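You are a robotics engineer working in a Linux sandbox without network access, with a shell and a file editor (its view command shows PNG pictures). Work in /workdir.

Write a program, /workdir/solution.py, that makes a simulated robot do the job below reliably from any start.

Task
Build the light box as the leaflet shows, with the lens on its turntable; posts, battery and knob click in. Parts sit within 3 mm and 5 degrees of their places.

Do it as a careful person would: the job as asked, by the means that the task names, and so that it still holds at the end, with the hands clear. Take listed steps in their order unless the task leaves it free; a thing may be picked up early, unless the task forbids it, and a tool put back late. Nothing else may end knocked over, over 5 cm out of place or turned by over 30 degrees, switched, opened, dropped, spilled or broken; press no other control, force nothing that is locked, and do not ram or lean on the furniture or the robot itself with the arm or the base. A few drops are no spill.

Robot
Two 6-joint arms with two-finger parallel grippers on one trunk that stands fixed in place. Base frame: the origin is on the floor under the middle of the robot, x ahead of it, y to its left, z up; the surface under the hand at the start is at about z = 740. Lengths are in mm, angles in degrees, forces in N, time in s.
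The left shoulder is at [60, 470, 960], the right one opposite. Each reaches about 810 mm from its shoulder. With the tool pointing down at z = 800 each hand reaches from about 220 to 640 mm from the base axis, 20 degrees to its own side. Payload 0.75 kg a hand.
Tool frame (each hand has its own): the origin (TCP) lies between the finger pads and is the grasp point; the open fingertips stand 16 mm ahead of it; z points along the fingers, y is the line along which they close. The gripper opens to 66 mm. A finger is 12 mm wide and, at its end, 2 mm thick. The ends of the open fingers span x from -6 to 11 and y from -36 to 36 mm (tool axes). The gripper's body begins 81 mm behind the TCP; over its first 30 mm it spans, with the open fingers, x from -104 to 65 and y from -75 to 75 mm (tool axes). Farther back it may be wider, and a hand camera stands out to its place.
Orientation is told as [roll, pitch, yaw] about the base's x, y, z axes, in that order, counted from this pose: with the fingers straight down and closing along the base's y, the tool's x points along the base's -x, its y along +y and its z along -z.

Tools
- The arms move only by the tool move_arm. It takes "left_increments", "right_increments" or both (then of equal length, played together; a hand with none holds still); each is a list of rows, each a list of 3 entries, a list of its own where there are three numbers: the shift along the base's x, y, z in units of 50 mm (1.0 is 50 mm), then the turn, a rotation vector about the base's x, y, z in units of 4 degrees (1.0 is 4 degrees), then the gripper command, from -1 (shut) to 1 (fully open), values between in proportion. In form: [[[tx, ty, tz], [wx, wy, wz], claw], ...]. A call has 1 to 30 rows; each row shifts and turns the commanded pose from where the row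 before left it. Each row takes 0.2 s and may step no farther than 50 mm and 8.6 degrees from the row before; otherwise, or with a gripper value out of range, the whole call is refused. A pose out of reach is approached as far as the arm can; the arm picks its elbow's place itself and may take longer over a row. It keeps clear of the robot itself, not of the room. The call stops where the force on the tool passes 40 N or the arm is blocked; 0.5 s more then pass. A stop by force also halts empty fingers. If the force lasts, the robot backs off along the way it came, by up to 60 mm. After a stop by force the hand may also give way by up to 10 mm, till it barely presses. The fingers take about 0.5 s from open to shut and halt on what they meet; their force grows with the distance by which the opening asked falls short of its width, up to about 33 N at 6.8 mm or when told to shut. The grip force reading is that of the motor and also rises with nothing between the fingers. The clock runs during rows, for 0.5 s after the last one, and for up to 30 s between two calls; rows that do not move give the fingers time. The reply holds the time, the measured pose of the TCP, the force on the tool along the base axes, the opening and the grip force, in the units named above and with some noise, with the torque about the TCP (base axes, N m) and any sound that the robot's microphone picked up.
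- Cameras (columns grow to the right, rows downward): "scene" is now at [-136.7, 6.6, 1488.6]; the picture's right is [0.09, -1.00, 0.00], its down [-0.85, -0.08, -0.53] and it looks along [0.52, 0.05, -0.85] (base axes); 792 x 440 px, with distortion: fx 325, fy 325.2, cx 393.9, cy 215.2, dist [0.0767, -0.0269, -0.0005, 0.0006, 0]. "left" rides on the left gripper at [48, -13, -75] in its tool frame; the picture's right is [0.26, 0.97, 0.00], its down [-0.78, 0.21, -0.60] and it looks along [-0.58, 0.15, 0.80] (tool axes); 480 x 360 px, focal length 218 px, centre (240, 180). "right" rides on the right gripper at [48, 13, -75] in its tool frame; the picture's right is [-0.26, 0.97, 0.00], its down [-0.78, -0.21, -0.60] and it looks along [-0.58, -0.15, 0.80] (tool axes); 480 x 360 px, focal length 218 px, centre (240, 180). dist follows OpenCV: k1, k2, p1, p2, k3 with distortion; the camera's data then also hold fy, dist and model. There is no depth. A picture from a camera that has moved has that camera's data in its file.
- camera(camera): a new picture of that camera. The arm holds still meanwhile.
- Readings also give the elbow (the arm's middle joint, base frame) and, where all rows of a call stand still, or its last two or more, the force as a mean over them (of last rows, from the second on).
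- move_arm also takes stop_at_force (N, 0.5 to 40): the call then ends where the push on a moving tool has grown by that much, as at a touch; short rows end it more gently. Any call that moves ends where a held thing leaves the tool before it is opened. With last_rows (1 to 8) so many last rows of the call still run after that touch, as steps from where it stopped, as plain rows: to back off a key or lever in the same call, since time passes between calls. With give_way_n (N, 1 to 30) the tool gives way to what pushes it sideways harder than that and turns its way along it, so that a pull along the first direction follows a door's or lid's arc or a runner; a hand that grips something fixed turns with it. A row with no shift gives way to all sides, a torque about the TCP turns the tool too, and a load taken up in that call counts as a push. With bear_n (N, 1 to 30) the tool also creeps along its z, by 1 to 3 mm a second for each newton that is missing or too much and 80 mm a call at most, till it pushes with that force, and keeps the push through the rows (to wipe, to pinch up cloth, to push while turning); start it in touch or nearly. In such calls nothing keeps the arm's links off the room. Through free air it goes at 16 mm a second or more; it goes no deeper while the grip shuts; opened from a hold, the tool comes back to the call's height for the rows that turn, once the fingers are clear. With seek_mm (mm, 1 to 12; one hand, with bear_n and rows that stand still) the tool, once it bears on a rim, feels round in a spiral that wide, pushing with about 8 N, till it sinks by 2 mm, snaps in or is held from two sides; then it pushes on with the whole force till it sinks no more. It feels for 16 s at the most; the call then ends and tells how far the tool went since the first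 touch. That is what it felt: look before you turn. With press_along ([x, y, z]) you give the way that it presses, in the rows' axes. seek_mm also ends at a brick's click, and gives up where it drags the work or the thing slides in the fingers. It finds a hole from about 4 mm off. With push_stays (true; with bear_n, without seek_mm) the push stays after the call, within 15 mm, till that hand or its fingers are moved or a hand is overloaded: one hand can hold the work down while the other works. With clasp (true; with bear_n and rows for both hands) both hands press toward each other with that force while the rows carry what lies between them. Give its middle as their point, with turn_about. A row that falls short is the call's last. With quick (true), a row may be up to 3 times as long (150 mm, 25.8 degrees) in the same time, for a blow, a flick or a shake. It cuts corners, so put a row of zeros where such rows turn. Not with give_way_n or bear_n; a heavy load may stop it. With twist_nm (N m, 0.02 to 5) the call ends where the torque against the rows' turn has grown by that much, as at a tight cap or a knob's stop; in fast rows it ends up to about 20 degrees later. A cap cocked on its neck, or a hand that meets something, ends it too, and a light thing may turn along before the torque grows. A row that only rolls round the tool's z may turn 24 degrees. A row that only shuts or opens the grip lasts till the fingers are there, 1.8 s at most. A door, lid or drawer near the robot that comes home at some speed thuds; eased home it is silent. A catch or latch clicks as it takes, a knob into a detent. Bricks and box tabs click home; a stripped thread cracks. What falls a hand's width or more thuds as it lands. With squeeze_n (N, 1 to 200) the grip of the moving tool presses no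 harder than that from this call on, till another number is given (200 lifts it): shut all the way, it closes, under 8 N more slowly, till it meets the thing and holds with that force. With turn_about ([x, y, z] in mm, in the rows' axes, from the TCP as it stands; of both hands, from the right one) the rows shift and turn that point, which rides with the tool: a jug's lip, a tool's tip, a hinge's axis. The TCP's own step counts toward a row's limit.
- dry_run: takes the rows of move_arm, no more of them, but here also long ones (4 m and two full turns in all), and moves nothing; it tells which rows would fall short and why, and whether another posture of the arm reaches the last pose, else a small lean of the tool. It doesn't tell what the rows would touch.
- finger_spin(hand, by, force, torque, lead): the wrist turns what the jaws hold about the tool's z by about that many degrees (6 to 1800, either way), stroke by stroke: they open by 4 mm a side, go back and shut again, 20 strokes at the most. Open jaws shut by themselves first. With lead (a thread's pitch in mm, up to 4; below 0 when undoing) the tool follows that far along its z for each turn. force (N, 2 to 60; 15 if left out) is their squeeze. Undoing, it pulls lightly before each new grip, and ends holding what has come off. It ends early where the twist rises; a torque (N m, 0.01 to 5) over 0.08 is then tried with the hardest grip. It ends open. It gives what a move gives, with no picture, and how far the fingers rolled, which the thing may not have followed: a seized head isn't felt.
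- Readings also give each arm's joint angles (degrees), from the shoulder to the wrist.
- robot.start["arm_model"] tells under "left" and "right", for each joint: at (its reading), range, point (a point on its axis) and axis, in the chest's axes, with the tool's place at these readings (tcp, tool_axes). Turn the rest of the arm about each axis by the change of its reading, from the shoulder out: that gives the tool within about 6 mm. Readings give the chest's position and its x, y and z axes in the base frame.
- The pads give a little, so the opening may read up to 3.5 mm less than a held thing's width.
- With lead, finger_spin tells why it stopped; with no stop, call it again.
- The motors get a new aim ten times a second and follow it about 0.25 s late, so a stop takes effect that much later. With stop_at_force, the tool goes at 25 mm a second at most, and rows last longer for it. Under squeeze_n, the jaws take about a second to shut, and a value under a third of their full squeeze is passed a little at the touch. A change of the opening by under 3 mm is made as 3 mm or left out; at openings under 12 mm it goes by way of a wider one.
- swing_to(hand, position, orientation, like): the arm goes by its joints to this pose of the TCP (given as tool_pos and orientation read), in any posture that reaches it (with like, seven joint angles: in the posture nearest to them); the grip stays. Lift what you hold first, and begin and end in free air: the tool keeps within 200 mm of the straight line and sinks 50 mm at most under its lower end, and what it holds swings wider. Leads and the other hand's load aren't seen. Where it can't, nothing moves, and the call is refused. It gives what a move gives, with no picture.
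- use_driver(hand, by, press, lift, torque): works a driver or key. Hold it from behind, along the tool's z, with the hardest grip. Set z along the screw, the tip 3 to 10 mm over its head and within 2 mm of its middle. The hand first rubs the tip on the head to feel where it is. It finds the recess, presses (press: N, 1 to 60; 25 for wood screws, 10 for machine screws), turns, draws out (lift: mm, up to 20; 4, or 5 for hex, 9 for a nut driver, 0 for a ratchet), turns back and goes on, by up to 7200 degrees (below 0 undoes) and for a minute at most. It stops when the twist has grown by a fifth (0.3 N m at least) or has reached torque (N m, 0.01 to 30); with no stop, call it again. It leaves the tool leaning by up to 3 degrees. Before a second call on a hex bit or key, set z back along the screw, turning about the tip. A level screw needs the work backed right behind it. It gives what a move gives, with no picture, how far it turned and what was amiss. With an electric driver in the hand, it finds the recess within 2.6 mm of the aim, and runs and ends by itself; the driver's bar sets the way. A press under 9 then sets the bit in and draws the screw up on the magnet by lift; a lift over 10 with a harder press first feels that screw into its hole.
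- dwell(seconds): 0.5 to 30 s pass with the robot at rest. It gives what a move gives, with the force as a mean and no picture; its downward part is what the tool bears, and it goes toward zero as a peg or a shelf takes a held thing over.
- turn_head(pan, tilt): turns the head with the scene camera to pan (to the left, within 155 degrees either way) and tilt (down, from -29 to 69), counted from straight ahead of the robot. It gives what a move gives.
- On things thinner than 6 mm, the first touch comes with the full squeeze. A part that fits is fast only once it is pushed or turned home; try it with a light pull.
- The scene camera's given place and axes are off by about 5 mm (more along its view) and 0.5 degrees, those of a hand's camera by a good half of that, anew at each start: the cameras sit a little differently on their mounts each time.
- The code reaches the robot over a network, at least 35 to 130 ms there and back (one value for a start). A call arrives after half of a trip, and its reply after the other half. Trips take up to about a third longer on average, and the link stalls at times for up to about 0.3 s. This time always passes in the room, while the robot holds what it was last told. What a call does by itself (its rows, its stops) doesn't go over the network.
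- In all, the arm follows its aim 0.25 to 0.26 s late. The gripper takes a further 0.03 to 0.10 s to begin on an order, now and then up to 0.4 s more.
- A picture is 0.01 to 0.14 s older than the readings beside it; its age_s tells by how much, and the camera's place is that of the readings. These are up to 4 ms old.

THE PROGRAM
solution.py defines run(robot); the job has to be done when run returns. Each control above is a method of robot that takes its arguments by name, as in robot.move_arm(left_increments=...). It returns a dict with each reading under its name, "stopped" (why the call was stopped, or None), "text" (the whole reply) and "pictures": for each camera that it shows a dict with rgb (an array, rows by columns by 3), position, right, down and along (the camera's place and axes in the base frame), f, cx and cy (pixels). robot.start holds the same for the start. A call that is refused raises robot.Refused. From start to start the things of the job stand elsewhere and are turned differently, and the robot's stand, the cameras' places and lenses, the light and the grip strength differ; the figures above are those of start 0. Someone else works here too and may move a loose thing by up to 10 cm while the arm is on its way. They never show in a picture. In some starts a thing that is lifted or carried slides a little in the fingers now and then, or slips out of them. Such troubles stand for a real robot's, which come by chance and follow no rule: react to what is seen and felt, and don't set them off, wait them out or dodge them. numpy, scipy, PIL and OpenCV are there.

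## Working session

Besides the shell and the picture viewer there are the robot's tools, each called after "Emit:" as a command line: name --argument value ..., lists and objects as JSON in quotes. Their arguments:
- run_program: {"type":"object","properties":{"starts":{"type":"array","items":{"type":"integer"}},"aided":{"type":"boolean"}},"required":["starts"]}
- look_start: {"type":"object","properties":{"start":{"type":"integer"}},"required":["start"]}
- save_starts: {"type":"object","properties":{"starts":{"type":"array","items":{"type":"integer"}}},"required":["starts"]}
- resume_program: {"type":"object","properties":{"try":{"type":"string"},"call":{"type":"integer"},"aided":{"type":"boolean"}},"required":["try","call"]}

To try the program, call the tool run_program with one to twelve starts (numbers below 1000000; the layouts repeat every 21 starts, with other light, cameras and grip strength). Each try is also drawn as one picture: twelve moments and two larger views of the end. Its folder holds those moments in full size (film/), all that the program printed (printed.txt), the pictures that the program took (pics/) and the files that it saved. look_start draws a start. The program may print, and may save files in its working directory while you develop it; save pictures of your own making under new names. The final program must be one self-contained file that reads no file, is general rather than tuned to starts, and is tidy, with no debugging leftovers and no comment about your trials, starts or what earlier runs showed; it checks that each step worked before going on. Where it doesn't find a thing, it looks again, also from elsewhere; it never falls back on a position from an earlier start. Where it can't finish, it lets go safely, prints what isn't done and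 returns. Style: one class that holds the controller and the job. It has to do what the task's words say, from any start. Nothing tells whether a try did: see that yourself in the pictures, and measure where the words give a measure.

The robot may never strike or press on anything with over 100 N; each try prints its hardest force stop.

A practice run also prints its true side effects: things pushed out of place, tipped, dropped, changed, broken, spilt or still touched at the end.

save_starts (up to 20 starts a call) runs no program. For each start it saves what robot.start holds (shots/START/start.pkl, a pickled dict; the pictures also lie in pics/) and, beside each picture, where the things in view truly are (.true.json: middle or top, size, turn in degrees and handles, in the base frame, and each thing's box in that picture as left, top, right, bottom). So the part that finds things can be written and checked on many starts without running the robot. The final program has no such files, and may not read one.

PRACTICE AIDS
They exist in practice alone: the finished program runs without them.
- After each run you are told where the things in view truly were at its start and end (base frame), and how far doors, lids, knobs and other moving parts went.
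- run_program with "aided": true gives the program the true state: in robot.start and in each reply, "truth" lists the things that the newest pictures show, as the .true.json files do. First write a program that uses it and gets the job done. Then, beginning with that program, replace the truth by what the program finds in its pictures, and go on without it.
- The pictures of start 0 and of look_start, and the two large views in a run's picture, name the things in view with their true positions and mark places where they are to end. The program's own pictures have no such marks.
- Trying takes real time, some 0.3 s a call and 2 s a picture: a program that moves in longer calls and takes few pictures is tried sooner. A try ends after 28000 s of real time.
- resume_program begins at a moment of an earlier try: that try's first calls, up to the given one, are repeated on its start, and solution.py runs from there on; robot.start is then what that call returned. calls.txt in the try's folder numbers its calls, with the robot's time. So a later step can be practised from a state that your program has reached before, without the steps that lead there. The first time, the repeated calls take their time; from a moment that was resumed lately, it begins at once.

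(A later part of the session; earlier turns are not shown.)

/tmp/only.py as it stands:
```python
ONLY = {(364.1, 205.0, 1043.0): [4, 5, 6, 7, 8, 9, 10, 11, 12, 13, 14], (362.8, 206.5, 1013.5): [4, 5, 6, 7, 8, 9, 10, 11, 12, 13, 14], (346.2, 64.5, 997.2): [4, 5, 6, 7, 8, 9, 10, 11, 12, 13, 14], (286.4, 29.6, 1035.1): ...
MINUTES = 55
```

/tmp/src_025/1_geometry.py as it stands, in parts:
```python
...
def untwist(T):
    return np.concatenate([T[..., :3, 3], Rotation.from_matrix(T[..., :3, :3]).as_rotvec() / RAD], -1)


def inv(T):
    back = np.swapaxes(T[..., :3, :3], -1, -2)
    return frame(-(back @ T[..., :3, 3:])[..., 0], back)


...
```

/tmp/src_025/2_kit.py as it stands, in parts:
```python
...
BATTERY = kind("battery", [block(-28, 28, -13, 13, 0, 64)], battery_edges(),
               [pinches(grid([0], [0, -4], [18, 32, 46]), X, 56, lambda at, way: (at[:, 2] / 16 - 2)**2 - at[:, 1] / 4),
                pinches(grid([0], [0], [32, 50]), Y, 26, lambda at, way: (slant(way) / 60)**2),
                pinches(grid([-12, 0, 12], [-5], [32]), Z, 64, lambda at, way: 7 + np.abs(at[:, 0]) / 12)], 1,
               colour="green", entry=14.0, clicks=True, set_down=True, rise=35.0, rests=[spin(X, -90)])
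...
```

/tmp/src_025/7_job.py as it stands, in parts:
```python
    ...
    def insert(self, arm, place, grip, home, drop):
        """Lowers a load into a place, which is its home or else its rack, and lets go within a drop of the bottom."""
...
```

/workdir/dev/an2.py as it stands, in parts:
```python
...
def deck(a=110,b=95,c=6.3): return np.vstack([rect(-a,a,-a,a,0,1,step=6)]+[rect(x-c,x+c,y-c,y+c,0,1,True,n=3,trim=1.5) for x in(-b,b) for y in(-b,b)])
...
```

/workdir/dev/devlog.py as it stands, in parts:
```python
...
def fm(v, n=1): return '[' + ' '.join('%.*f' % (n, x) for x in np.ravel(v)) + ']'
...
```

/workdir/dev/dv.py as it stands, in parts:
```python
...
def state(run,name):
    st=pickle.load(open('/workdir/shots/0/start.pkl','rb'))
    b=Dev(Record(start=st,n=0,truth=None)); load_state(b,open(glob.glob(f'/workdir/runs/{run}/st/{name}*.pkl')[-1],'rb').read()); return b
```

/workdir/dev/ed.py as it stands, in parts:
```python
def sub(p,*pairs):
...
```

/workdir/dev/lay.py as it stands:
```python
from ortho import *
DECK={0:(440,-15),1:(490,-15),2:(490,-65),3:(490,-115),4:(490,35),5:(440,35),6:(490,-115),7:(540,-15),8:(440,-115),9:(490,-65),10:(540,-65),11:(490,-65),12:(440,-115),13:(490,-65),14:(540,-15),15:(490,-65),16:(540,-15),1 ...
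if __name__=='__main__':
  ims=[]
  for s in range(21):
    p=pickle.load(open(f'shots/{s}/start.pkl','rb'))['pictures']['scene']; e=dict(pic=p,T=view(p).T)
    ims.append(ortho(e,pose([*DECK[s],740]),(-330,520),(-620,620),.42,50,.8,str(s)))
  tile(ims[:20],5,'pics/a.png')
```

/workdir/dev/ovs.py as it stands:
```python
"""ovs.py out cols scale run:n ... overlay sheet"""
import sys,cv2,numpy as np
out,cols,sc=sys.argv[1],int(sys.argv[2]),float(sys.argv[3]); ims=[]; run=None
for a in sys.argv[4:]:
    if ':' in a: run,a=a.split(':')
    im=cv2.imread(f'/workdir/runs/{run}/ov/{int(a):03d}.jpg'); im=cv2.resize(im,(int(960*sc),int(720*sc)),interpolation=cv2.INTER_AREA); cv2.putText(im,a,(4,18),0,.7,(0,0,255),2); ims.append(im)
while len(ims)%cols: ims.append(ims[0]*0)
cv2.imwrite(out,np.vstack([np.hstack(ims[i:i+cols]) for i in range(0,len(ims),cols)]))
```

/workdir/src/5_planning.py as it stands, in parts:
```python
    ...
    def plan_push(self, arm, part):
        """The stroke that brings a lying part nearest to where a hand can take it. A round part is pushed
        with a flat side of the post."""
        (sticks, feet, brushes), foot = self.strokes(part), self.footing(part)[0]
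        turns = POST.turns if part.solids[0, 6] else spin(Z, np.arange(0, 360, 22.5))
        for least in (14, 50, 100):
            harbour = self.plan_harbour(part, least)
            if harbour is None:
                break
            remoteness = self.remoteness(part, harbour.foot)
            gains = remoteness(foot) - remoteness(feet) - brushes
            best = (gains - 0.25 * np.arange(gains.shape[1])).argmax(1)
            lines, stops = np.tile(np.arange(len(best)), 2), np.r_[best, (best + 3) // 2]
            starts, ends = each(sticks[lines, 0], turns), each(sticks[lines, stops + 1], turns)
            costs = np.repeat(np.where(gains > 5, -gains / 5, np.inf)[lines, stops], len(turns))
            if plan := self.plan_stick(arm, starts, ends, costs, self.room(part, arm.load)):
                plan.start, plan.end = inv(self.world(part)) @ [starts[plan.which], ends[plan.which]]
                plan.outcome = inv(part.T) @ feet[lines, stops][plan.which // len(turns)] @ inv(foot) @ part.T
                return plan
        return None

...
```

```bash
cd /workdir; cat src/3_pictures.py; cat src/6_moving.py
```

```text
# ---------------------------------------------------------------- pictures

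HUES = {"orange": (0.72, 0.45), "gold": (0.33, 0.9), "green": (-0.5, 0.3), "red": (0.8, 0.1), "blue": (-0.27, -0.28)}


def project(view, points):
    """Pixels of points in the camera's frame."""
    depth = np.maximum(points[..., 2], 1.0)
    x, y = points[..., 0] / depth, points[..., 1] / depth
    if view.dist is not None:
        k1, k2, p1, p2, k3 = view.dist
        r = np.minimum(x * x + y * y, 2.5)
        gain = 1 + r * (k1 + r * (k2 + r * k3))
        x, y = x * gain + 2 * p1 * x * y + p2 * (r + 2 * x * x), y * gain + p1 * (r + 2 * y * y) + 2 * p2 * x * y
    return np.stack([x, y], -1) * view.focal + view.centre


def sample(image, pixels):
    """The image at pixels of any shape; zero outside it."""
    flat = pixels.reshape(-1, 2).astype(np.float32)
    padded = np.vstack([flat, np.zeros((-len(flat) % 1024 + 1024, 2), np.float32)]).reshape(-1, 1024, 2)
    values = cv2.remap(image, padded, None, cv2.INTER_LINEAR)
    return values.reshape((-1,) + image.shape[2:])[:len(flat)].reshape(pixels.shape[:-1] + image.shape[2:])


def blank_out(mask, pixels):
    hull = cv2.convexHull(np.clip(pixels, -4000, 4000).round().astype(np.int32))
    cv2.fillConvexPoly(mask, hull, 0)


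def borders(pixels, margin):
    """Pixels at a margin round the hull of each set of pixels, with their shares of its length."""
    ways = spin(Z, np.arange(0, 360, 11.25))[:, :2, 0]
    corners = np.take_along_axis(pixels, (pixels @ ways[::2].T).argmax(1)[..., None], 1)
    sides = np.roll(corners, -1, 1) - corners
    points = corners + margin[:, None, None] * ways[1::2] + np.linspace(0.125, 0.875, 4)[:, None, None, None] * sides
    lengths = np.minimum(norm(sides), 8 * margin[:, None]) + 0.3 * margin[:, None]
    return points, lengths / lengths.sum(1, keepdims=True) / 4


def facing(eye, edges):
    """Which edge rows show toward an eye, and which of them are outline."""
    toward = unit(eye - edges[:, :3])
    a, b = dot(toward, edges[:, 6:9]), dot(toward, edges[:, 9:12])
    outline = (a > 0) != (b > 0)
    return np.where(np.abs(edges[:, 12]) == CURVED, outline, np.maximum(a, b) > 0.05), outline


def marks(view, T, edges, tint):
    """Pixels of edge rows, the direction across them, and the sort of step in colour expected that way."""
    outline = facing(inv(T)[:3, 3], edges)[1]
    signed = np.abs(edges[:, 12]) == 1
    inward = np.where(signed[:, None], -edges[:, 9:12], -edges[:, 6:9] - edges[:, 9:12])
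    pixels, ahead, inner = (project(view, put(T, edges[:, :3] + 0.2 * d)) for d in (0, edges[:, 3:6], inward))
    across = unit(ahead - pixels)[:, ::-1] * [-1, 1]
    across *= np.where(dot(across, inner - pixels) < 0, -1, 1)[:, None]
    by_mark = signed | (edges[:, 12] == SHADED)
    by_tint = HUED if tint in HUES else DARKER if tint else PLAIN
    return pixels, across, np.where(by_mark, np.sign(edges[:, 12]), outline * by_tint)


def contrast(difference, hue, expected):
    """The size of steps in colour and in a body's hue; below zero where they go against what is expected."""
    size = norm(difference) / np.sqrt(3)
    return np.select([expected == PLAIN, expected == HUED], [size, size * np.clip(2 * hue, -1, 1)], expected * difference.mean(-1))


def pixel_steps(view, T, points, across):
    """How far each pixel goes across its edge for a step of the body."""
    pixels = project(view, put(T, points))
    slope = np.stack([dot(project(view, put(T, points + 0.1 * d)) - pixels, across) / 0.1 for d in (X, Y, Z)], 1)
    return np.hstack([slope, np.cross(points, slope) * RAD])


def nearest_steps(view, pixels, across, expected, reach):
    """Offset and strength of the likeliest step in colour within reach of each pixel."""
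    offsets = np.arange(-reach - 2.5, reach + 2.51, 0.5)
    along = across[:, ::-1] * [1, -1]
    where = pixels[:, None] + offsets[:, None] * across[:, None]
    profile = sum(sample(view.layers, where + k * along[:, None]) for k in (-1, 0, 1)) / 3
    strength = contrast(profile[:, 5:-3, :3] - profile[:, 3:-5, :3], profile[:, 8:, 3] - profile[:, :-8, 3], expected[:, None])
    before, here, after = strength[:, :-2], strength[:, 1:-1], strength[:, 2:]
    peaks = (here >= before) & (here > after) & (here > 2)
    merit = np.where(peaks, np.sqrt(np.abs(here)) * np.exp(-0.5 * (offsets[5:-5] / (0.8 * reach))**2), 0)
    best = np.arange(len(pixels)), merit.argmax(1)
    a, b, c = before[best], here[best], after[best]
    found = merit[best] > 0
    return np.where(found, offsets[best[1] + 5] + 0.25 * (a - c) / np.minimum(a - 2 * b + c, -1e-6), 0), b * found


def search_edges(view, T, edges, tint, cov, random):
    """The step of the body, among those that cov allows, that lays its edges best on the picture."""
    edges = edges[::1 + len(edges) // 90]
    pixels, across, expected = marks(view, T, edges, tint)
    root = np.linalg.cholesky(cov)
    spread = np.sqrt(np.mean(norm(pixel_steps(view, T, edges[:, :3], across) @ root)**2))
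    best, scale, axes = np.zeros((1, 6)), 1.3, unit(np.linalg.inv(root).T)
    while spread * scale > 1.2:
        blur = np.clip(spread * scale / 5, 1, 4)
        image = cv2.GaussianBlur(view.layers, (0, 0), blur)
        count = 2500 if spread * scale > 4 else 900
        moves = scale * random.normal(size=(count, 6))
        moves[:300] = axes[np.arange(300) % 6] * 1.5 * random.normal(size=(300, 1))
        tries = np.vstack([best, best[random.integers(len(best), size=count)] + moves])
        pixels = project(view, put(T @ twist(tries @ root.T), edges[:, :3]))
        step = sample(image, pixels + blur * across) - sample(image, pixels - blur * across)
        step = contrast(step[..., :3], step[..., 3], expected)
        merit = (step / (np.abs(step) + 15) * sample(view.free, pixels)).mean(1) - 0.003 * dot(tries, tries)
        best, scale = tries[np.argsort(-merit)[:12]], scale / 2.5
    return best[0] @ root.T


def fit_edges(view, T, edges, tint, cov, step):
    """Refines a step of the body. Gives it with its covariance and the share of edge rows that were met."""
    prior = np.linalg.inv(cov)
    for reach in (4, 3, 2, 2):
        now = T @ twist(step)
        pixels, across, expected = marks(view, now, edges, tint)
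        offset, strength = nearest_steps(view, pixels, across, expected, reach)
        strength *= sample(view.free, pixels) > 0.99
        J, change = pixel_steps(view, now, edges[:, :3], across), np.zeros(6)
        for width in np.array([0.6, 0.4, 0.25, 0.25]) * reach:
            weight = np.minimum(strength / 10, 1) / (1 + ((offset - J @ change) / width)**2)**2 / 0.7**2
            information = prior + J.T @ (J * weight[:, None])
            change = np.linalg.solve(information, J.T @ (weight * offset) - prior @ step)
        step = untwist(twist(step) @ twist(change))
    return step, np.linalg.inv(information), np.mean((strength > 3) & (np.abs(offset - J @ change) < 0.8))


def likeness(view, colour):
    """From 0 to 1, how much each pixel has the colour of a part."""
    brightness = view.image.mean(2)
    bright = view.image[(brightness > np.median(brightness)) & (view.image.max(2) < 250)]
    logs = np.log((view.image + 12) / (np.median(bright, 0) + 12))
    chroma = logs[..., :2] - logs[..., 1:]

    def hue(name):
        aim = np.array(HUES[name])
        return np.clip(3 * chroma @ aim / dot(aim, aim) - 0.6, 0, 1) * np.clip((unit(chroma) @ unit(aim) - 0.85) / 0.1, 0, 1)

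    dark = np.clip(-logs.max(2) / 0.7, 0, 1)
    if colour == "red ring":
        red = hue("red")
        filled = cv2.morphologyEx(np.maximum(dark, red), cv2.MORPH_CLOSE, np.ones((view.span // 10 * 2 + 1,) * 2))
        return (filled * np.minimum(2 * cv2.dilate(red, np.ones((view.span | 1,) * 2)), 1)).astype(np.float32)
    return (dark if colour == "dark" else hue(colour)).astype(np.float32)


    # ------------------------------------------------------------ moving

    def send(self, arm, orders):
        """Plays joint orders as rows. Gives the reason for a stop, if any."""
        q = [arm.order]
        for order in orders:
            q += list(np.linspace(q[-1], order, 2 + int(strides(arm.side, np.array([q[-1], order]))[0] / 0.9))[1:])
        for at in range(0, len(q) - 1, 30):
            some = np.array(q[at:at + 31])
            poses = links(arm.side, some - sag(some))[-1]
            shifts, turns = np.diff(poses[:, :3, 3], axis=0), untwist(poses[1:] @ inv(poses[:-1]))[:, 3:]
            rows = [[(by / 50).tolist(), (turn / 4).tolist(), arm.claw] for by, turn in zip(shifts, turns)]
            reply = self.robot.move_arm(**{arm.name + "_increments": rows})
            before, arm.order = arm.read, some[-1]
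            self.take_readings(reply)
            self.wander(arm, norm((arm.read - before) * LEVERS))
            self.clicked |= any(word in str(reply.get("heard")) for word in ("snap", "click"))
            if reply["stopped"]:
                self.rest(arm)
                return reply["stopped"]
        return None

    def rest(self, arm):
        """Takes the posture that the arm has come to as the one that it was told."""
        arm.aim, arm.order = arm.read.copy(), arm.read.copy()

    def wander(self, arm, way):
        """The farther a hand goes, the less its present error tells about the next."""
        kept = np.exp(-(way / 250)**1.5)
        arm.tool.T = twist(kept * untwist(arm.tool.T))
        self.cov[arm.tool.at] *= kept
        self.cov[:, arm.tool.at] *= kept
        self.doubt(arm.tool, np.sqrt(1 - kept**2) * np.array(DRIFT))

    def give(self, arm, q, force):
        """How far the joints yield while the fingers exert a force."""
        pad = frame(put(self.tool_at(arm, q), [PAD])[0])
        return force @ joint_steps(arm.side, q, pad)[:3] / RAD / 1000 / STIFFNESS

    def follow(self, arm, postures, trust=1.0, force=None):
        """Moves through postures, leading each joint by its slack."""
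        aims = np.vstack([arm.aim, paced(arm.side, np.vstack([arm.aim, postures - arm.offset]))])
        steps, lead, orders = np.diff(aims, axis=0), np.clip(arm.order - arm.aim, -slack(arm.aim), slack(arm.aim)), []
        for aim, step in zip(aims, np.vstack([steps[:1], steps])):
            lead = np.where(np.abs(step * LEVERS) > 0.08, np.sign(step) * slack(aim), lead)
            orders.append(aim + lead + (0 if force is None else self.give(arm, aim + arm.offset, force)))
        self.carry_out(arm, orders, aims[-1], trust)

    def carry_out(self, arm, orders, aim, trust):
        """Sends orders that should end at an aim. `trust` is the share of the miss at the end that is laid
        to the arm's own errors and not to chance or to a touch."""
        arm.aim = aim
        if stopped := self.send(arm, [*orders, orders[-1]]):
            raise InterruptedError(f"the {arm.name} arm was stopped: {stopped}")
        miss = trust * (arm.read - arm.aim)
        arm.aim, arm.order = arm.aim + miss, arm.order + miss

    def aimed(self, arm):
        return self.tool_at(arm, arm.aim + arm.offset)

    def straight(self, arm, T, leeway=1.5):
        """Postures on the straight line from where the tool is aimed to T, or within a leeway of it."""
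        start = self.aimed(arm)
        step = untwist(inv(start) @ T)
        tools = start @ twist(np.linspace(0, 1, 2 + int(norm(step) / 10))[1:, None] * step)
        q = self.solve(arm, tools, LONGEST_REACH)
        lack = norm((tools - self.tool_at(arm, q))[:, :3, 3])
        if lack[-1] > leeway or not np.isfinite(strain(arm, q, 4)).all() or np.abs(q[-1] - arm.aim).max() > 90:
            raise RuntimeError(f"the {arm.name} arm can't go straight there")
        return q

    def slide(self, arm, T, trust=1.0, leeway=1.5):
        """Goes straight to T. Gives by how much the tool fell short, in the base frame."""
        self.follow(arm, self.straight(arm, T, leeway), trust)
        return T[:3, 3] - self.world(arm.tool)[:3, 3]

    def rise(self, arm, height):
        self.slide(arm, shift(z=height) @ self.aimed(arm), leeway=15)

    def steer(self, arm, T, heading, points, trust=0.0):
        """Shifts the hand, without the turns that the robot makes only coarsely, so that points of the tool come
        to lie as at T: closely across a heading and roughly along it. Gives by how much each point fell short."""
        told, goals = links(arm.side, arm.order - sag(arm.order))[-1], put(T, points)
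        by = (goals - put(self.world(arm.tool), points)).mean(0)
        for scale in (8, 4, 2, 0.8, 0.3, 0.1):
            tries = np.vstack([by, by + scale * self.random.normal(size=(300, 3))])
            orders = order_for(arm.side, frame(tries) @ told)
            aims = np.clip(arm.read, orders - slack(orders), orders + slack(orders))
            errors = put(self.tool_at(arm, aims + arm.offset), points) - goals
            errors -= 0.6 * dot(errors, heading)[..., None] * heading
            idle = np.abs(orders - aims - arm.order + arm.aim).sum(1)
            beyond = np.maximum(orders - sag(orders) - HIGHEST_JOINTS - 4 * SPARE, 0).sum(1)
            best = (dot(errors, errors).mean(1) + 0.4 * idle + 1000 * beyond).argmin()
            by = tries[best]
        shares = np.linspace(0, 1, 2 + int(norm(by) / 10))[1:, None]
        self.carry_out(arm, order_for(arm.side, frame(shares * by) @ told), aims[best], trust)
        return goals - put(self.world(arm.tool), points)

    def settle(self, arm, T, heading, points, within):
        """Steers toward T in short steps along a heading, till points of the tool lie near enough to their lines."""
        for back in (6, 4, 2, 0):
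            if norm(np.cross(self.steer(arm, frame(-back * heading) @ T, heading, points, 0.55), heading)).max() < within:
                return

    def bear_down(self, arm, T, force):
        """Pushes straight down, the tool being at T. Gives the reason for a stop, if any."""
        q = self.solve(arm, T)
        give = self.give(arm, q, -force * Z)
        stopped = self.send(arm, [q - arm.offset + give + np.clip(12 * give, -slack(q), slack(q))] * 3)
        arm.aim = arm.read
        return stopped

    def ease(self, arm):
        """Stops pushing and stays."""
        self.send(arm, arm.read[None])
        self.rest(arm)

    def set_gap(self, arm, gap):
        claw = float(2 * gap / WIDEST - 1)
        if claw != arm.claw:
            arm.claw = claw
            self.send(arm, arm.order[None])

    def way_to(self, arm, goal, margins):
        """A route with the widest margin that can be had; the other arm makes way where it must."""
        other = self.other(arm)
        for margin in margins:
            path = self.route(arm, goal, margin)
            if path is None and other.load is None and not self.parked(other):
                aside = self.route(other, PARKED, margin)
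                if aside is not None:
                    self.follow(other, aside[1:])
                    path = self.route(arm, goal, margin)
            if path is not None:
                break
        return path

    def travel(self, arm, goal):
        path = self.way_to(arm, goal, (22, 14, 8, 4))
        if path is None:
            raise RuntimeError(f"no free way for the {arm.name} arm")
        self.follow(arm, path[1:])

    def parked(self, arm):
        return np.abs(self.posture(arm) - PARKED).max() < 5

    def park(self, *arms):
        for arm in sorted(arms, key=lambda arm: -self.world(arm.tool)[2, 3]):
            if not self.parked(arm):
                self.travel(arm, PARKED)

    def sweep(self, arm, tools):
        """The balls of an arm at tool frames that it is about to go to."""
        centres, radii = self.balls(arm, self.solve(arm, np.array(tools)), WIDEST)
        return np.c_[centres.reshape(-1, 3), np.tile(radii, len(tools))]

    def make_way(self, arm, tools):
        other = self.other(arm)
        if self.clearance(other, self.posture(other), other.gap, self.room(), None, self.sweep(arm, tools)) < 8:
            self.park(other)
```

```bash
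cd /workdir; ls runs/023_start104/ov | awk -F. '$1>164 && $1<180' | tr '\n' ' '; ls runs/023_start97/ov | awk -F. '$1>443 && $1<460' | tr '\n' ' '; cat dev/dv.py; cat dev/only.py; wc -l dev/*.py | tail -40
```

```text
169.jpg 172.jpg 178.jpg 444.jpg 448.jpg 450.jpg 453.jpg 459.jpg # offline: source + dev logger in this namespace
import sys,glob,pickle,json,time,numpy as np
sys.path.insert(0,'/workdir/dev')
exec(compile(''.join(open(f).read() for f in sorted(glob.glob('/workdir/src/*.py')))+open('/workdir/dev/devlog.py').read(),'all','exec'))
from lay import DECK
def picture(run,n):
    ns=sorted(int(f.split('/')[-1][:-4]) for f in glob.glob(f'/workdir/runs/{run}/st/[0-9]*.pkl')); fs=sorted(glob.glob(f'/workdir/runs/{run}/pics/*.png'),key=lambda f:int(f.split('/')[-1].split('_')[0]))
    fs=fs[3:] if len(fs)>len(ns) and '000_' in fs[0] else fs; f=fs[ns.index(n)]; d=json.load(open(f[:-4]+'.json')); d['rgb']=cv2.imread(f)[...,::-1]; return f.split('_')[-1][:-4],d
def replay(run,n):
    """belief just after picture n was taken, and the view"""
    c,d=picture(run,n); st=pickle.load(open('/workdir/shots/0/start.pkl','rb'))
    b=Dev(Record(start=st,camera=lambda camera:dict(pictures={c:d}),n=n,truth=None))
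    load_state(b,open(f'/workdir/runs/{run}/st/{n:03d}.pkl','rb').read())
    return b,b.take_picture({a.name:a for a in b.arms}.get(c))
def state(run,name):
    st=pickle.load(open('/workdir/shots/0/start.pkl','rb'))
    b=Dev(Record(start=st,n=0,truth=None)); load_state(b,open(glob.glob(f'/workdir/runs/{run}/st/{name}*.pkl')[-1],'rb').read()); return b
# only.py start=steps ... -> /tmp/only.py
import sys,pickle
d={tuple(pickle.load(open(f'/workdir/shots/{a.split("=")[0]}/start.pkl','rb'))['left_tool_pos']):[int(c,16) for c in a.split('=')[1]] for a in sys.argv[1:]}
open('/tmp/only.py','w').write('ONLY = %r\n'%d)
   14 dev/dump.py
   17 dev/dv.py
   19 dev/e1.py
   29 dev/e2.py
   48 dev/e3.py
   27 dev/e4.py
    9 dev/ed.py
   92 dev/eng.py
   16 dev/find.py
    8 dev/lay.py
    8 dev/m1.py
    8 dev/m2.py
   60 dev/m3.py
    8 dev/m4.py
    3 dev/m5.py
   26 dev/mock.py
   39 dev/model.py
   15 dev/mv.py
    4 dev/only.py
   24 dev/ortho.py
    8 dev/ovs.py
   17 dev/plan1.py
   16 dev/plan2.py
   16 dev/plan3.py
   19 dev/plan4.py
   14 dev/pregrasp.py
   11 dev/r1.py
   10 dev/r2.py
   25 dev/reg.py
   68 dev/sim.py
   10 dev/t1.py
   16 dev/t2.py
    5 dev/t3.py
   10 dev/t4.py
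   22 dev/t5.py
   10 dev/t6.py
   22 dev/x1.py
   20 dev/x2.py
   36 dev/x3.py
 1455 total
```

```bash
cd /workdir; python3 dev/ovs.py /tmp/a.png 3 0.45 023_start104:169 172 178 023_start97:448 450 453; cat dev/devlog.py
```

```text
# ======== DEV ========
import sys, pickle, io, time, os, base64, zlib, traceback
KINDS = dict(TURNTABLE=TURNTABLE, LENS=LENS, KNOB=KNOB, BATTERY=BATTERY, POST=POST, BACKDROP=BACKDROP, DIFFUSER=DIFFUSER, RAIL=RAIL, BAR=BAR)
SHARED = dict(KINDS, DE=DECK_EDGES, DS=DECK_SOLIDS, BS=BOARD_SOLIDS)
for _k, _v in KINDS.items(): SHARED[_k + 'e'] = _v.edges; SHARED[_k + 's'] = _v.solids
for _i, (_s, _p) in enumerate(STEPS): SHARED['place%d' % _i] = _p
def dump_state(b):
    ids = {id(v): k for k, v in SHARED.items()}
    f = io.BytesIO(); p = pickle.Pickler(f); p.persistent_id = lambda o: ids.get(id(o))
    p.dump({k: v for k, v in vars(b).items() if k != 'robot'}); return zlib.compress(f.getvalue(), 1)
def load_state(b, data):
    u = pickle.Unpickler(io.BytesIO(zlib.decompress(data))); u.persistent_load = SHARED.get; vars(b).update(u.load())
def fm(v, n=1): return '[' + ' '.join('%.*f' % (n, x) for x in np.ravel(v)) + ']'
TRUE_NAMES = {'turntable': 'turntable', 'lens': 'red ringed lens', 'knob': 'dimmer knob', 'battery': 'lamp battery', 'post': 'grooved post', 'backdrop': 'backdrop panel', 'diffuser': 'diffuser panel', 'rail': 'top rail', 'light bar': 'light bar'}
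class Spy:
    def __init__(s, r, n=0): s.r, s.n, s.start, s.t, s.truth, s.Refused = r, n, r.start, 0, None, r.Refused
    def __getattr__(s, name):
        def call(**k):
            out = getattr(s.r, name)(**k); s.n += 1; s.t = out.get('t', s.t); s.last = out
            if name == 'camera': s.truth = out.get('truth')
            else: s.reply = out
            if out.get('stopped') or out.get('heard'): log('!!', str(out.get('stopped') or '')[:110], out.get('heard') or '')
            if time.time() - T0 > 60 * MINUTES or s.n > 1300: log('GUARD'); raise SystemExit
            return out
        return call
T0 = time.time(); MINUTES = 150; OUT = None; SPY = None; DEPTH = [0]
def log(*a):
    if OUT: print('%4d %5.0f' % (SPY.n, SPY.t), ' ' * DEPTH[0], *a, file=OUT, flush=True)
    else: print(*a)
def overlay(view):
    im = cv2.resize((255 * (np.clip(view.image, 0, 255) / 255)**0.7).astype(np.uint8)[..., ::-1], None, fx=2, fy=2, interpolation=cv2.INTER_CUBIC)
    im = np.ascontiguousarray(im)
    edge = cv2.morphologyEx(cv2.resize(view.free, None, fx=2, fy=2, interpolation=cv2.INTER_NEAREST), cv2.MORPH_GRADIENT, np.ones((2, 2))) > 0
    im[edge] = (255, 120, 0)
    for pix, col in getattr(view, 'dots', []):
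        for p in pix: cv2.circle(im, tuple(np.round((p + .5) * 2 - .5).astype(int).tolist()), 1, col, -1)
    return im[::-1, ::-1] if view.arm else im
class Dev(LightBoxBuilder):
    def take_picture(s, arm=None):
        view = super().take_picture(arm); view.n = s.robot.n; view.dots = []
        if OUT: open('st/%03d.pkl' % view.n, 'wb').write(dump_state(s))
        return view
    def match(s, view, body, T, cov):
        m = super().match(view, body, T, cov); m.T, m.prior = T, cov; MATCHES.append(m); return m
    def fit(s, view, body, *a):
        MATCHES.clear(); met = super().fit(view, body, *a); m = next((m for m in MATCHES if m.met == met), MATCHES[0])
        if m.met:
            e = s.edges_in_view(view, body, m.T @ twist(m.step)); chi = m.step @ np.linalg.solve(m.prior, m.step)
            view.dots.append((project(view, put(m.T @ twist(m.step), e[:, :3])), (0, 255, 0) if met else (0, 0, 255)))
            if OUT: cv2.imwrite('ov/%03d.jpg' % view.n, overlay(view))
            t = ''
            if s.robot.truth and body.name in TRUE_NAMES:
                c = put(s.world(body), [body.kind.middle])[0]; T = [x for x in s.robot.truth if x['name'] == TRUE_NAMES[body.name]]
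                D = [x for x in s.robot.truth if x['name'] == 'light box deck']
                if D: s.bias = put(inv(s.deck.T), [[0, 0, 0]])[0] * 0; s.true_deck = frame(D[0]['centre']) @ spin(Z, D[0]["yaw"] + 90) @ shift(0, 22.5, 6)
                if T and hasattr(s, 'true_deck'):
                    c = put(s.true_deck @ inv(s.deck.T), [c])[0] - [0, 0, 6.75 * (body.kind is TURNTABLE)]
                    x = min(T, key=lambda x: norm(x['centre'] - c)); t = 'err' + fm(c - x['centre']) + ' t%s' % x.get('tilt')
            log('fit', view.camera.name, body.name, 'n%d met%.2f%s%s chi%.0f' % (len(e), m.met, '' if met else ' REJECT', ' BOLD(%.2f)' % MATCHES[0].met if m is not MATCHES[0] else '', chi), fm(m.step), 'sd' + fm(np.sqrt(np.diag(m.cov)), 2), t)
        elif body is not s.deck: log('fit', view.camera.name, body.name, 'UNSEEN')
        return met
    def send(s, arm, orders):
        before = arm.order, arm.read; out = super().send(arm, orders)
        if OUT: pickle.dump((s.robot.n, s.robot.t, arm.side, before, np.array(orders), arm.read, s.robot.reply[arm.name + '_contact_force'], arm.load and arm.load.name, sys._getframe(1).f_code.co_name, sys._getframe(2).f_code.co_name), open('moves.pkl', 'ab'))
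        return out
    def steer(s, arm, T, heading, points, trust=0.):
        out = super().steer(arm, T, heading, points, trust)
        log("steer", arm.name, "err", fm(put(s.world(arm.tool), points) - put(T, points)), 'F', fm(s.robot.reply[arm.name + '_contact_force'], 0), s.where(arm)); return out
    def shove(s, arm, way, force):
        T = s.world(arm.tool); out = super().shove(arm, way, force)
        log('shove', fm(way), 'gone', fm((s.world(arm.tool) - T)[:3, 3]), 'F', fm(s.robot.reply[arm.name + '_contact_force'], 0), 'deck', fm(untwist(inv(s.board.T) @ s.deck.T))); return out
    def push(s, arm, part, plan):
        def pose(): f = s.footing(part)[0]; return fm([f[0, 3], f[1, 3], (np.arctan2(f[1, 0], f[0, 0]) / RAD + 90) % 180 - 90], 0)
        a, b = (put(part.T @ T, [[0, 0, 0]])[0, :2] for T in (plan.start, plan.end)); log('> push', arm.name, part.name, 'at', pose(), 'stick', fm(a, 0), fm(b, 0))
        super().push(arm, part, plan); log('  expected', pose())
    def detect(s, view, sort, spots):
        T, m = super().detect(view, sort, spots)
        log('detect', sort.name, '%.2f' % m, '' if T is None else fm(put(T, [sort.middle])) + ' yaw%.0f' % (np.arctan2(T[1, 0], T[0, 0]) / RAD)); return T, m
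    def slide(s, arm, T, trust=1.0, leeway=1.5):
        e = super().slide(arm, T, trust, leeway); r = s.robot.reply
        log('slide', arm.name, fm(T[:3, 3]), 'short', fm(e), 'F', fm(r[arm.name + '_contact_force'], 0), 'gap', arm.gap, s.where(arm)); return e
    def where(s, arm):
        if not arm.load: return ''
        return 'feet' + fm(put(inv(s.deck.T) @ s.world(arm.load), arm.load.kind.feet))
    def way_to(s, arm, goal, margins):
        p = super().way_to(arm, goal, margins); log('way', arm.name, 'PARK' if goal is PARKED else fm(goal, 0), None if p is None else len(p)); return p
    def set_gap(s, arm, gap):
        n = s.robot.n; super().set_gap(arm, gap)
        if s.robot.n > n: log('gap', arm.name, gap, '->', arm.gap)
    def bear_down(s, arm, T, force):
        out = super().bear_down(arm, T, force); r = s.robot.reply
        log('bear', force, s.where(arm), 'F', fm(r[arm.name + '_contact_force'], 0), 'gap', arm.gap)
        return out
    def uncertainty(s, part):
        u = super().uncertainty(part)
        if getattr(s, 'told', None) != u: log('uncertainty %.2f' % u)
        s.told = u; return u
    def turn_battery(s, view, part):
        T = part.T; super().turn_battery(view, part); log('battery turn', fm(untwist(inv(T) @ part.T)[3:], 0), 'top yaw %.0f' % (np.arctan2(part.T[1, 2], part.T[0, 2]) / RAD), [x['yaw'] for x in s.robot.truth or [] if 'batt' in x['name']])
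    def measure(s, part):
        super().measure(part); place = min((p for k, p in STEPS if k is part.kind), key=lambda p: norm((p - part.T)[:3, 3]))
        log('MEASURED', part.name, fm(s.miss(part, place)[0]), 'sure', part.sure, 'clicked', s.clicked)
    def persist(s, action, *a, **k):
        ok = super().persist(action, *a, **k)
        if not ok: log('## GAVE UP', getattr(action, '__name__', ''))
        if not ok and action == s.step and any(a[0] is x for x in (KNOB, BATTERY, LENS, BACKDROP, DIFFUSER, BAR)) and GO_ON:
            s.persist(s.empty_hands, tries=2); s.skipped = getattr(s, 'skipped', []) + [a[1]]; return not any(arm.load for arm in s.arms)
        return ok
    def survey(s):
        if RESUME: return
        super().survey()
        for a in s.arms: log('calib', a.name, fm(a.offset), fm(untwist(a.flange.T)), fm(untwist(inv(camera_mount(a.side)) @ a.camera.T), 2))
        log('deck', fm(untwist(s.deck.T)))
    def step(s, sort, place):
        if any(p is place for p in getattr(s, 'skipped', [])): return
        k = [p is place for _, p in STEPS].index(True)
        if k >= STOP_AT: raise SystemExit
        if k not in ONLY.get(tuple(s.robot.start['left_tool_pos']), [k]): return
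        log('=====', k, sort.name, 'deck', fm(untwist(s.deck.T)))
        if OUT: open('st/step%02d_%03d.pkl' % (k, s.robot.n), 'wb').write(dump_state(s))
        return super().step(sort, place)
def traced(name):
    f = getattr(Dev, name)
    def g(s, *a, **k):
        d = []
        for x in a:
            if isinstance(x, Record):
                d.append(getattr(x, 'name', ''))
                if hasattr(x, 'cost'): d.append('cost%.1f' % x.cost)
                if hasattr(x, 'grip'): d.append('pad' + fm(put(x.grip, [PAD]), 0) + ' way' + fm(x.grip[:3, 2], 2))
            elif name == 'insert' and x is a[-1] and x: d.append('drop%s' % x)
        log('>', name, *d); DEPTH[0] += 1
        try: return f(s, *a, **k)
        except (RuntimeError, InterruptedError) as e:
            if not hasattr(e, 'told'): e.told = 1; log('## TROUBLE', e)
            raise
        finally: DEPTH[0] -= 1
    setattr(Dev, name, g)
for _n in 'change_grip calibrate take_stock search examine pick hand_over set_down rake put_back draw_deck return_deck press_top insert review abandon recover empty_hands'.split():
    if hasattr(Dev, _n): traced(_n)
MATCHES = []; GO_ON = True; RESUME = None; STOP_AT = 99; ONLY = {}
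def run(robot):
    global OUT, SPY
    os.makedirs('st', exist_ok=True); os.makedirs('ov', exist_ok=True)
    OUT = open('out.txt', 'w'); globals()['print'] = lambda *a, file=None, **k: __import__('builtins').print(*a, file=file or OUT, flush=True); SPY = Spy(robot); b = Dev(SPY)
    if RESUME: SPY.n = RESUME[0]; load_state(b, base64.b64decode(RESUME[1]))
    try: b.build()
    except SystemExit: pass
    except Exception: log('EXC', traceback.format_exc())
    log('END'); open('st/end_%03d.pkl' % SPY.n, 'wb').write(dump_state(b))
```

View /tmp/a.png

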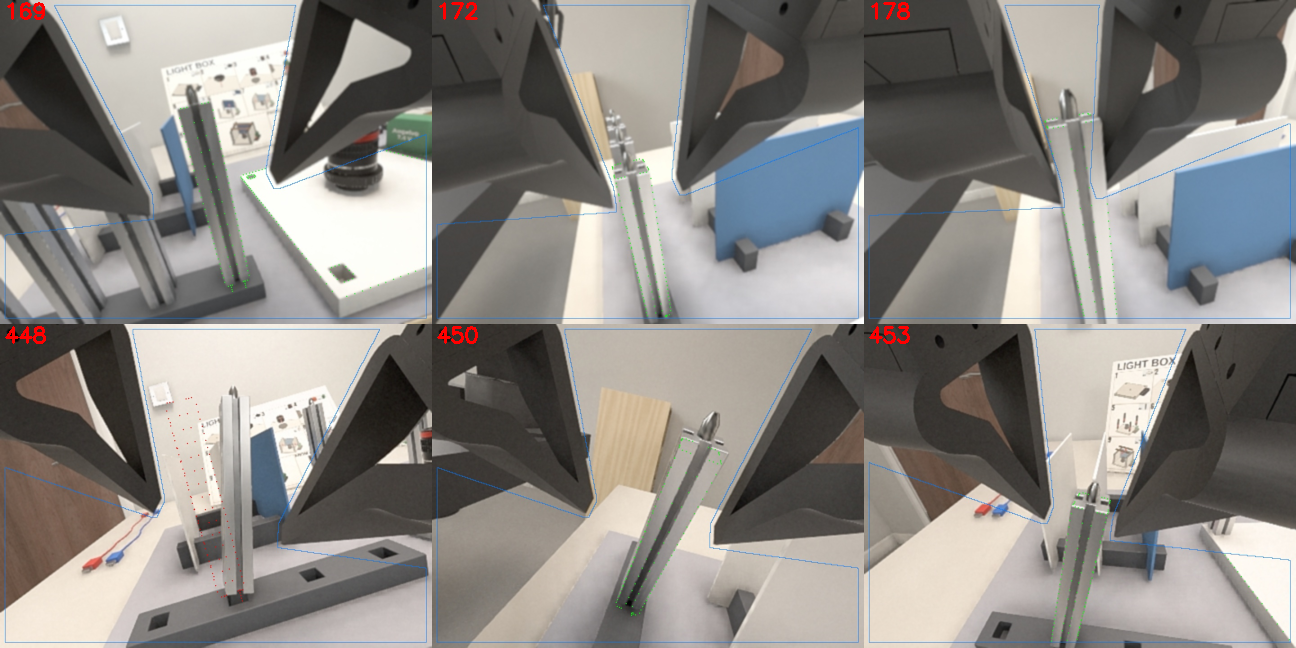

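```bash
cd /workdir; for f in runs/02[345]_*/out.txt; do awk -v f=$(echo $f | cut -d/ -f2) '/=====/{s=$4} /> draw_deck/{d=s} /shove/ && d>=2 && s<14 && s>=2{n++; last=$0} END{if(n) print f, n, substr(last,1,150)}' $f; done; cat dev/sim.py; cat dev/all.sh; cat dev/mock.py | head -30
```

```text
"""kinematic dry run of the whole job: sim.py layouts..."""
from dv import *
import dv, mock
K={'turntable':TURNTABLE,'red ringed lens':LENS,'dimmer knob':KNOB,'lamp battery':BATTERY,'top rail':RAIL,'light bar':BAR}
class Fake:
    class Refused(Exception): pass
    def __init__(s,n):
        s.start=pickle.load(open(f'/workdir/shots/{n}/start.pkl','rb')); s.n=0; s.t=0; s.truth=None; s.reply=dict(s.start); s.b=None
    def turn_head(s,**k): pass
    def move_arm(s,**k):
        (name,rows),=k.items(); name=name.split('_')[0]; arm=[a for a in s.b.arms if a.name==name][0]
        assert len(rows)<=30
        for by,turn,claw in rows: assert norm(np.array(by))<=1 and norm(np.array(turn))*4<=8.6,(by,turn)
        s.n+=1; s.t+=.2*len(rows)+.6; s.pending=arm,claw
        return dict(s.reply,stopped=None)
class Sim(Dev):
    def take_readings(s,reply):
        if not hasattr(s.robot,'pending'): return super().take_readings(reply)
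    def send(s,arm,orders):
        if sys._getframe(1).f_code.co_name=='bear_down': s.clicked=True
        LightBoxBuilder.send(s,arm,orders); arm.read=arm.aim.copy(); arm.gap=max((arm.claw+1)*33,arm.width-.6 if arm.claw==-1 and sys._getframe(3).f_code.co_name!='bring_tips' else 0)
    def find_deck(s): s.board.T=s.deck.T=shift(*DECK[s.n%21],770)
    def take_picture(s,arm=None): s.robot.t+=.1; s.robot.pics+=1; return Record(arm=arm)
    def mask_fingers(s,view):
        if hasattr(view,'free'): super().mask_fingers(view)
    def fit(s,view,body,*a): s.cov[body.at]*=.2; s.cov[:,body.at]*=.2; return .9
    def uncertainty(s,part): return .4
    def turn_battery(s,v,p): pass
    def push(s,arm,part,plan):
        a=s.footing(part)[0]; super().push(arm,part,plan); b=s.footing(part)[0]; st=untwist(inv(a)@b)
        n=s.random.normal(size=6)*[.06*norm(st[:2]),.06*norm(st[:2]),0,0,0,.25*abs(st[5])+.15*norm(st[:2])]
        T=b@twist(n)@inv(b)@part.T
        if distance(put(s.board.T@shift(z=3)@T,skin(part.solids)),s.room(part,arm.load)).min()>0: part.T=T
    def forget(s,part): super().forget(part); s.hid.append(part)
    def spot(s,view,sort,spots=WORK_AREA,least=0):
        c=[p for p in s.hid if p.kind is sort and norm(spots-put(p.T,[sort.middle])[0,:2]).min()<5]
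        if not c: return None
        s.hid=[p for p in s.hid if p is not c[0]]; return s.new_part(sort,c[0].T,FIXED)
def go(n):
    r=Fake(n); r.pics=0; b=Sim(r); r.b=b; b.n=n; b.hid=[]; lines=[]
    dv.log=lambda *a: lines.append('%4d %5.0f '%(r.n,r.t)+' '*DEPTH[0]+' '.join(map(str,a))); dv.print=dv.log
    for t in mock.truths(n):
        k=K.get(t['name'])
        if k:
            T=shift(t['centre'][0]-DECK[n%21][0],t['centre'][1]-DECK[n%21][1],0)@spin(Z,t['yaw']+(90 if k is RAIL else -90 if k is BATTERY else 0))@k.rests[0]@frame(-k.middle)
            b.hid.append(Record(kind=k,T=settled(k,T,lambda p:top_of(BOARD_SOLIDS,p))[0]))
    if not any(p.kind is KNOB for p in b.hid): b.hid.append(Record(kind=KNOB,T=shift(*{4:(77,350),10:(175,272),19:(177,286)}[n%21],-22)))
    t=time.time(); dv.STOP_AT=int(os.environ.get('STOP',99))
    try: b.build()
    except SystemExit: pass
    except Exception: lines.append('EXC '+traceback.format_exc())
    open(f'/tmp/sim{n}.txt','w').write('\n'.join(lines)+'\n')
    import re
    o=''
    for l in lines:
        w=l.split()
        if '=====' in l: o+=' |'+w[3]
        elif '> pick' in l: o+=' '+w[4][4:].split('.')[0]
        elif '> insert' in l: o+=w[4][0]+(w[5][4:] if len(w)>5 else '')
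        elif '> hand_over' in l: o+='H'
        elif '> set_down' in l: o+='S'
        elif '> push' in l: o+='*'
        elif '> rake' in l: o+=' R'
        elif ' shove' in l: o+='~'
        elif '##' in l or 'EXC' in l: o+=' '+l[10:].strip()[-120:].replace('\n',' ')
    sys.stdout.write(f'{n} t{r.t:.0f} calls{r.n} pics{r.pics} cpu{time.time()-t:.0f}{o} {lines[-1][10:40]}\n'); sys.stdout.flush()
if __name__=='__main__':
    for a in sys.argv[1:]: go(int(a))
#!/bin/bash
# all.sh [layouts]: mock on two cores
export OMP_NUM_THREADS=1 OPENBLAS_NUM_THREADS=1; L=(${@:-$(seq 0 20)}); h=$(( (${#L[@]}+1)/2 ))
python3 sim.py ${L[@]:0:h} > /tmp/a.txt 2>&1 & python3 sim.py ${L[@]:h} > /tmp/b.txt 2>&1; wait
cat /tmp/a.txt /tmp/b.txt | sed -E 's/## TROUBLE//g; s/The light box is built/OK/; s/## GAVE UP step/XX/g' | cut -c1-${W:-260}
import sys,time,pickle,json,numpy as np
sys.path.insert(0,'/workdir/dev')
from lay import DECK
def truths(s):
    th={}
    for c in ['scene','left','right']:
        try: d=json.load(open(f'/workdir/shots/{s}/pics/000_{c}.true.json'))
        except Exception: continue
        for t in d['things']: th[(t['name'],tuple(t['centre']))]=t
    return list(th.values())
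def load(n=9):
    g={}; import glob
    exec(compile(''.join(open(f).read() for f in sorted(glob.glob('/workdir/src/*.py'))[:n]),'all','exec'),g); return g
def populate(g,s,pull=(0,0)):
    globals().update(g)
    b=LightBoxBuilder(Record(start=pickle.load(open(f'/workdir/shots/{s}/start.pkl','rb'))))
    b.table=shift(*DECK[s%21],768); b.deck.T=shift(*pull)@b.table
    for sort,T in RACKED: b.new_part(sort,T,FIXED)
    K={'turntable':TURNTABLE,'red ringed lens':LENS,'dimmer knob':KNOB,'lamp battery':BATTERY,'top rail':RAIL,'light bar':BAR}
    for t in truths(s):
        k=K.get(t['name'])
        if not k: continue
        T=shift(t['centre'][0]-DECK[s%21][0],t['centre'][1]-DECK[s%21][1],0)@spin(Z,t['yaw']+(90 if k is RAIL else -90 if k is BATTERY else 0))@k.rests[0]@frame(-k.middle)
        b.new_part(k,settled(k,T)[0],FIXED)
    if not any(p.kind is KNOB for p in b.parts): b.new_part(KNOB,shift(150,-170,-20),FIXED)
    return b
```

```bash
cd /workdir/dev; cat ed.py; python3 - <<'E'
from ed import sub
sub(5,("""                plan.outcome = inv(part.T) @ feet[lines, stops][plan.which // len(turns)] @ inv(foot) @ part.T
""","""                stroke = lines[plan.which // len(turns)], stops[plan.which // len(turns)]
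                plan.outcome, plan.brush = inv(part.T) @ feet[stroke] @ inv(foot) @ part.T, brushes[stroke]
"""))
sub('/workdir/dev/devlog.py',("'stick', fm(a, 0), fm(b, 0))","'stick', fm(a, 0), fm(b, 0), 'brush %.1f' % plan.brush)"))
E
cat > /tmp/br.py <<'E'
import sys; sys.path.insert(0,'/workdir/dev')
from dv import *
for run,name in (('025_start135','step03_193'),):
    b=state(run,name)
    print([ (p.name,fm(p.T[:3,3])) for p in b.parts if p.place is None and p.kind is BATTERY], fm(untwist(inv(b.board.T)@b.deck.T)))
E
STOP=4 W=210 ./all.sh; grep -h "> push" /tmp/sim{0..20}.txt | sed -E 's/ +/ /g' | cut -c8-100 | head -0; for i in $(seq 0 20); do echo -n "$i: "; grep -h "> push" /tmp/sim$i.txt | awk '{printf "%s:%s ", substr($6,1,1), $NF}'; echo; done
```

```text
def sub(p,*pairs):
    p='/workdir/src/'+[f for f in __import__('os').listdir('/workdir/src') if f.startswith(str(p))][0] if isinstance(p,int) else p
    s=open(p).read()
    for a,b in pairs:
        if isinstance(a,tuple):
            assert s.count(a[0])==1,(p,a,s.count(a[0])); i=s.index(a[0]); j=s.index(a[1],i+1) if a[1] else len(s); s=s[:i]+b+s[j:]
        else:
            assert s.count(a)==1,(p,a,s.count(a)); s=s.replace(a,b)
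    open(p,'w').write(s)
0 t291 calls131 pics50 cpu17 |0 1r |1 0r |2 2r |3 R 1*l 8S 4r   slide right [477.0 -173.0 85
1 t376 calls166 pics61 cpu26 |0 1l |1~~ 0r |2 R 1**l 8S 2r |3 8S 4r   slide right [492.7 -189.7 83
2 t457 calls202 pics73 cpu32 |0 1r |1~~ 0r |2 R 1***l 7S 2r |3 R 0*r 8S 4r   slide right [492.9 -229.1 84
3 t241 calls111 pics45 cpu11 |0 1r |1~~ 0r |2 3r |3 8S 3r   slide right [492.9 -279.4 84
4 t323 calls147 pics54 cpu18 |0 1l |1~~ 1r |2 4l |3 R 1*l 9S 4r   slide right [492.9 -144.1 83
5 t200 calls89 pics37 cpu9 |0 1r |1 1r |2 4l |3 3r   slide right [477.0 -144.0 83
6 t433 calls188 pics69 cpu27 |0 1r |1~~ 0r |2 R 0*r 4r |3 R 1***l 9S 4r   slide right [492.8 -284.7 84
7 t392 calls173 pics62 cpu21 |0 2r |1~~~ 1r |2 R 1**l 8S 2r |3 14S 4r   slide right [512.9 -194.0 83
8 t278 calls128 pics50 cpu19 |0 0r |1 0r |2 R 1*l 6r |3 14S 4r   slide right [476.9 -284.8 84
9 t441 calls187 pics66 cpu29 |0 1r |1~~ 0r |2 R 1*l 8S 2r |3 R 1**l 3r   slide right [492.9 -244.0 83
10 t333 calls148 pics55 cpu16 |0 1r |1~~~ 0r |2 R 1*l 8S 2r |3 3r   slide right [513.0 -244.1 83
11 t235 calls110 pics45 cpu12 |0 1r |1~~ 0r |2 3r |3 8S 4r   slide right [492.9 -229.2 84
12 t185 calls88 pics37 cpu7 |0 0r |1 0r |2 2r |3 3r   slide right [476.4 -293.9 83
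13 t421 calls188 pics69 cpu29 |0 1r |1~~ 0r |2 R 1***l 4r |3 R 1*l 8S 4r   slide right [492.9 -244.0 83
14 t529 calls230 pics84 cpu40 |0 1r |1~~~ 0r |2 R 1**l R 2****r 3r |3 R 1**l 4r   slide right [512.9 -189.7 83
15 t328 calls149 pics57 cpu22 |0 1r |1~~ 0r |2 R 1**l 4r |3 14S 4r   slide right [492.9 -244.0 83
16 t450 calls197 pics73 cpu30 |0 1r |1~~~ 1r |2 R 1***l 4r |3 R 2**r 8S 4r   slide right [512.9 -184.7 84
17 t214 calls100 pics41 cpu11 |0 0r |1 0r |2 3r |3 7S 4r   slide right [477.0 -329.0 84
18 t407 calls176 pics65 cpu26 |0 1r |1 0r |2 R 0**r 4r |3 R 1**l 8S 4r   slide right [477.0 -173.1 85
19 t427 calls182 pics64 cpu26 |0 2r |1~~~ 0r |2 R 1*l 8S 2r |3 R 0*r 3r   slide right [512.9 -239.7 83
20 t228 calls101 pics41 cpu7 |0 1r |1~~ 0r |2 3r |3 3r   slide right [492.9 -344.0 83
0: b:0.0 
1: k:0.0 k:0.0 
2: k:0.0 k:6.3 k:0.0 b:0.0 
3: 
4: b:0.0 
5: 
6: k:0.0 b:0.3 b:0.0 b:0.0 
7: k:0.0 k:0.0 
8: k:0.0 
9: k:0.0 b:0.0 b:0.0 
10: k:0.0 
11: 
12: 
13: k:0.8 k:0.0 k:0.0 b:0.0 
14: k:0.0 k:0.0 k:0.0 k:0.0 k:0.0 k:0.0 b:0.0 b:0.0 
15: k:0.0 k:0.0 
16: k:0.0 k:0.0 k:0.0 b:0.0 b:0.0 
17: 
18: k:0.0 k:0.0 b:0.0 b:0.0 
19: k:0.0 b:0.0 
20: 
```

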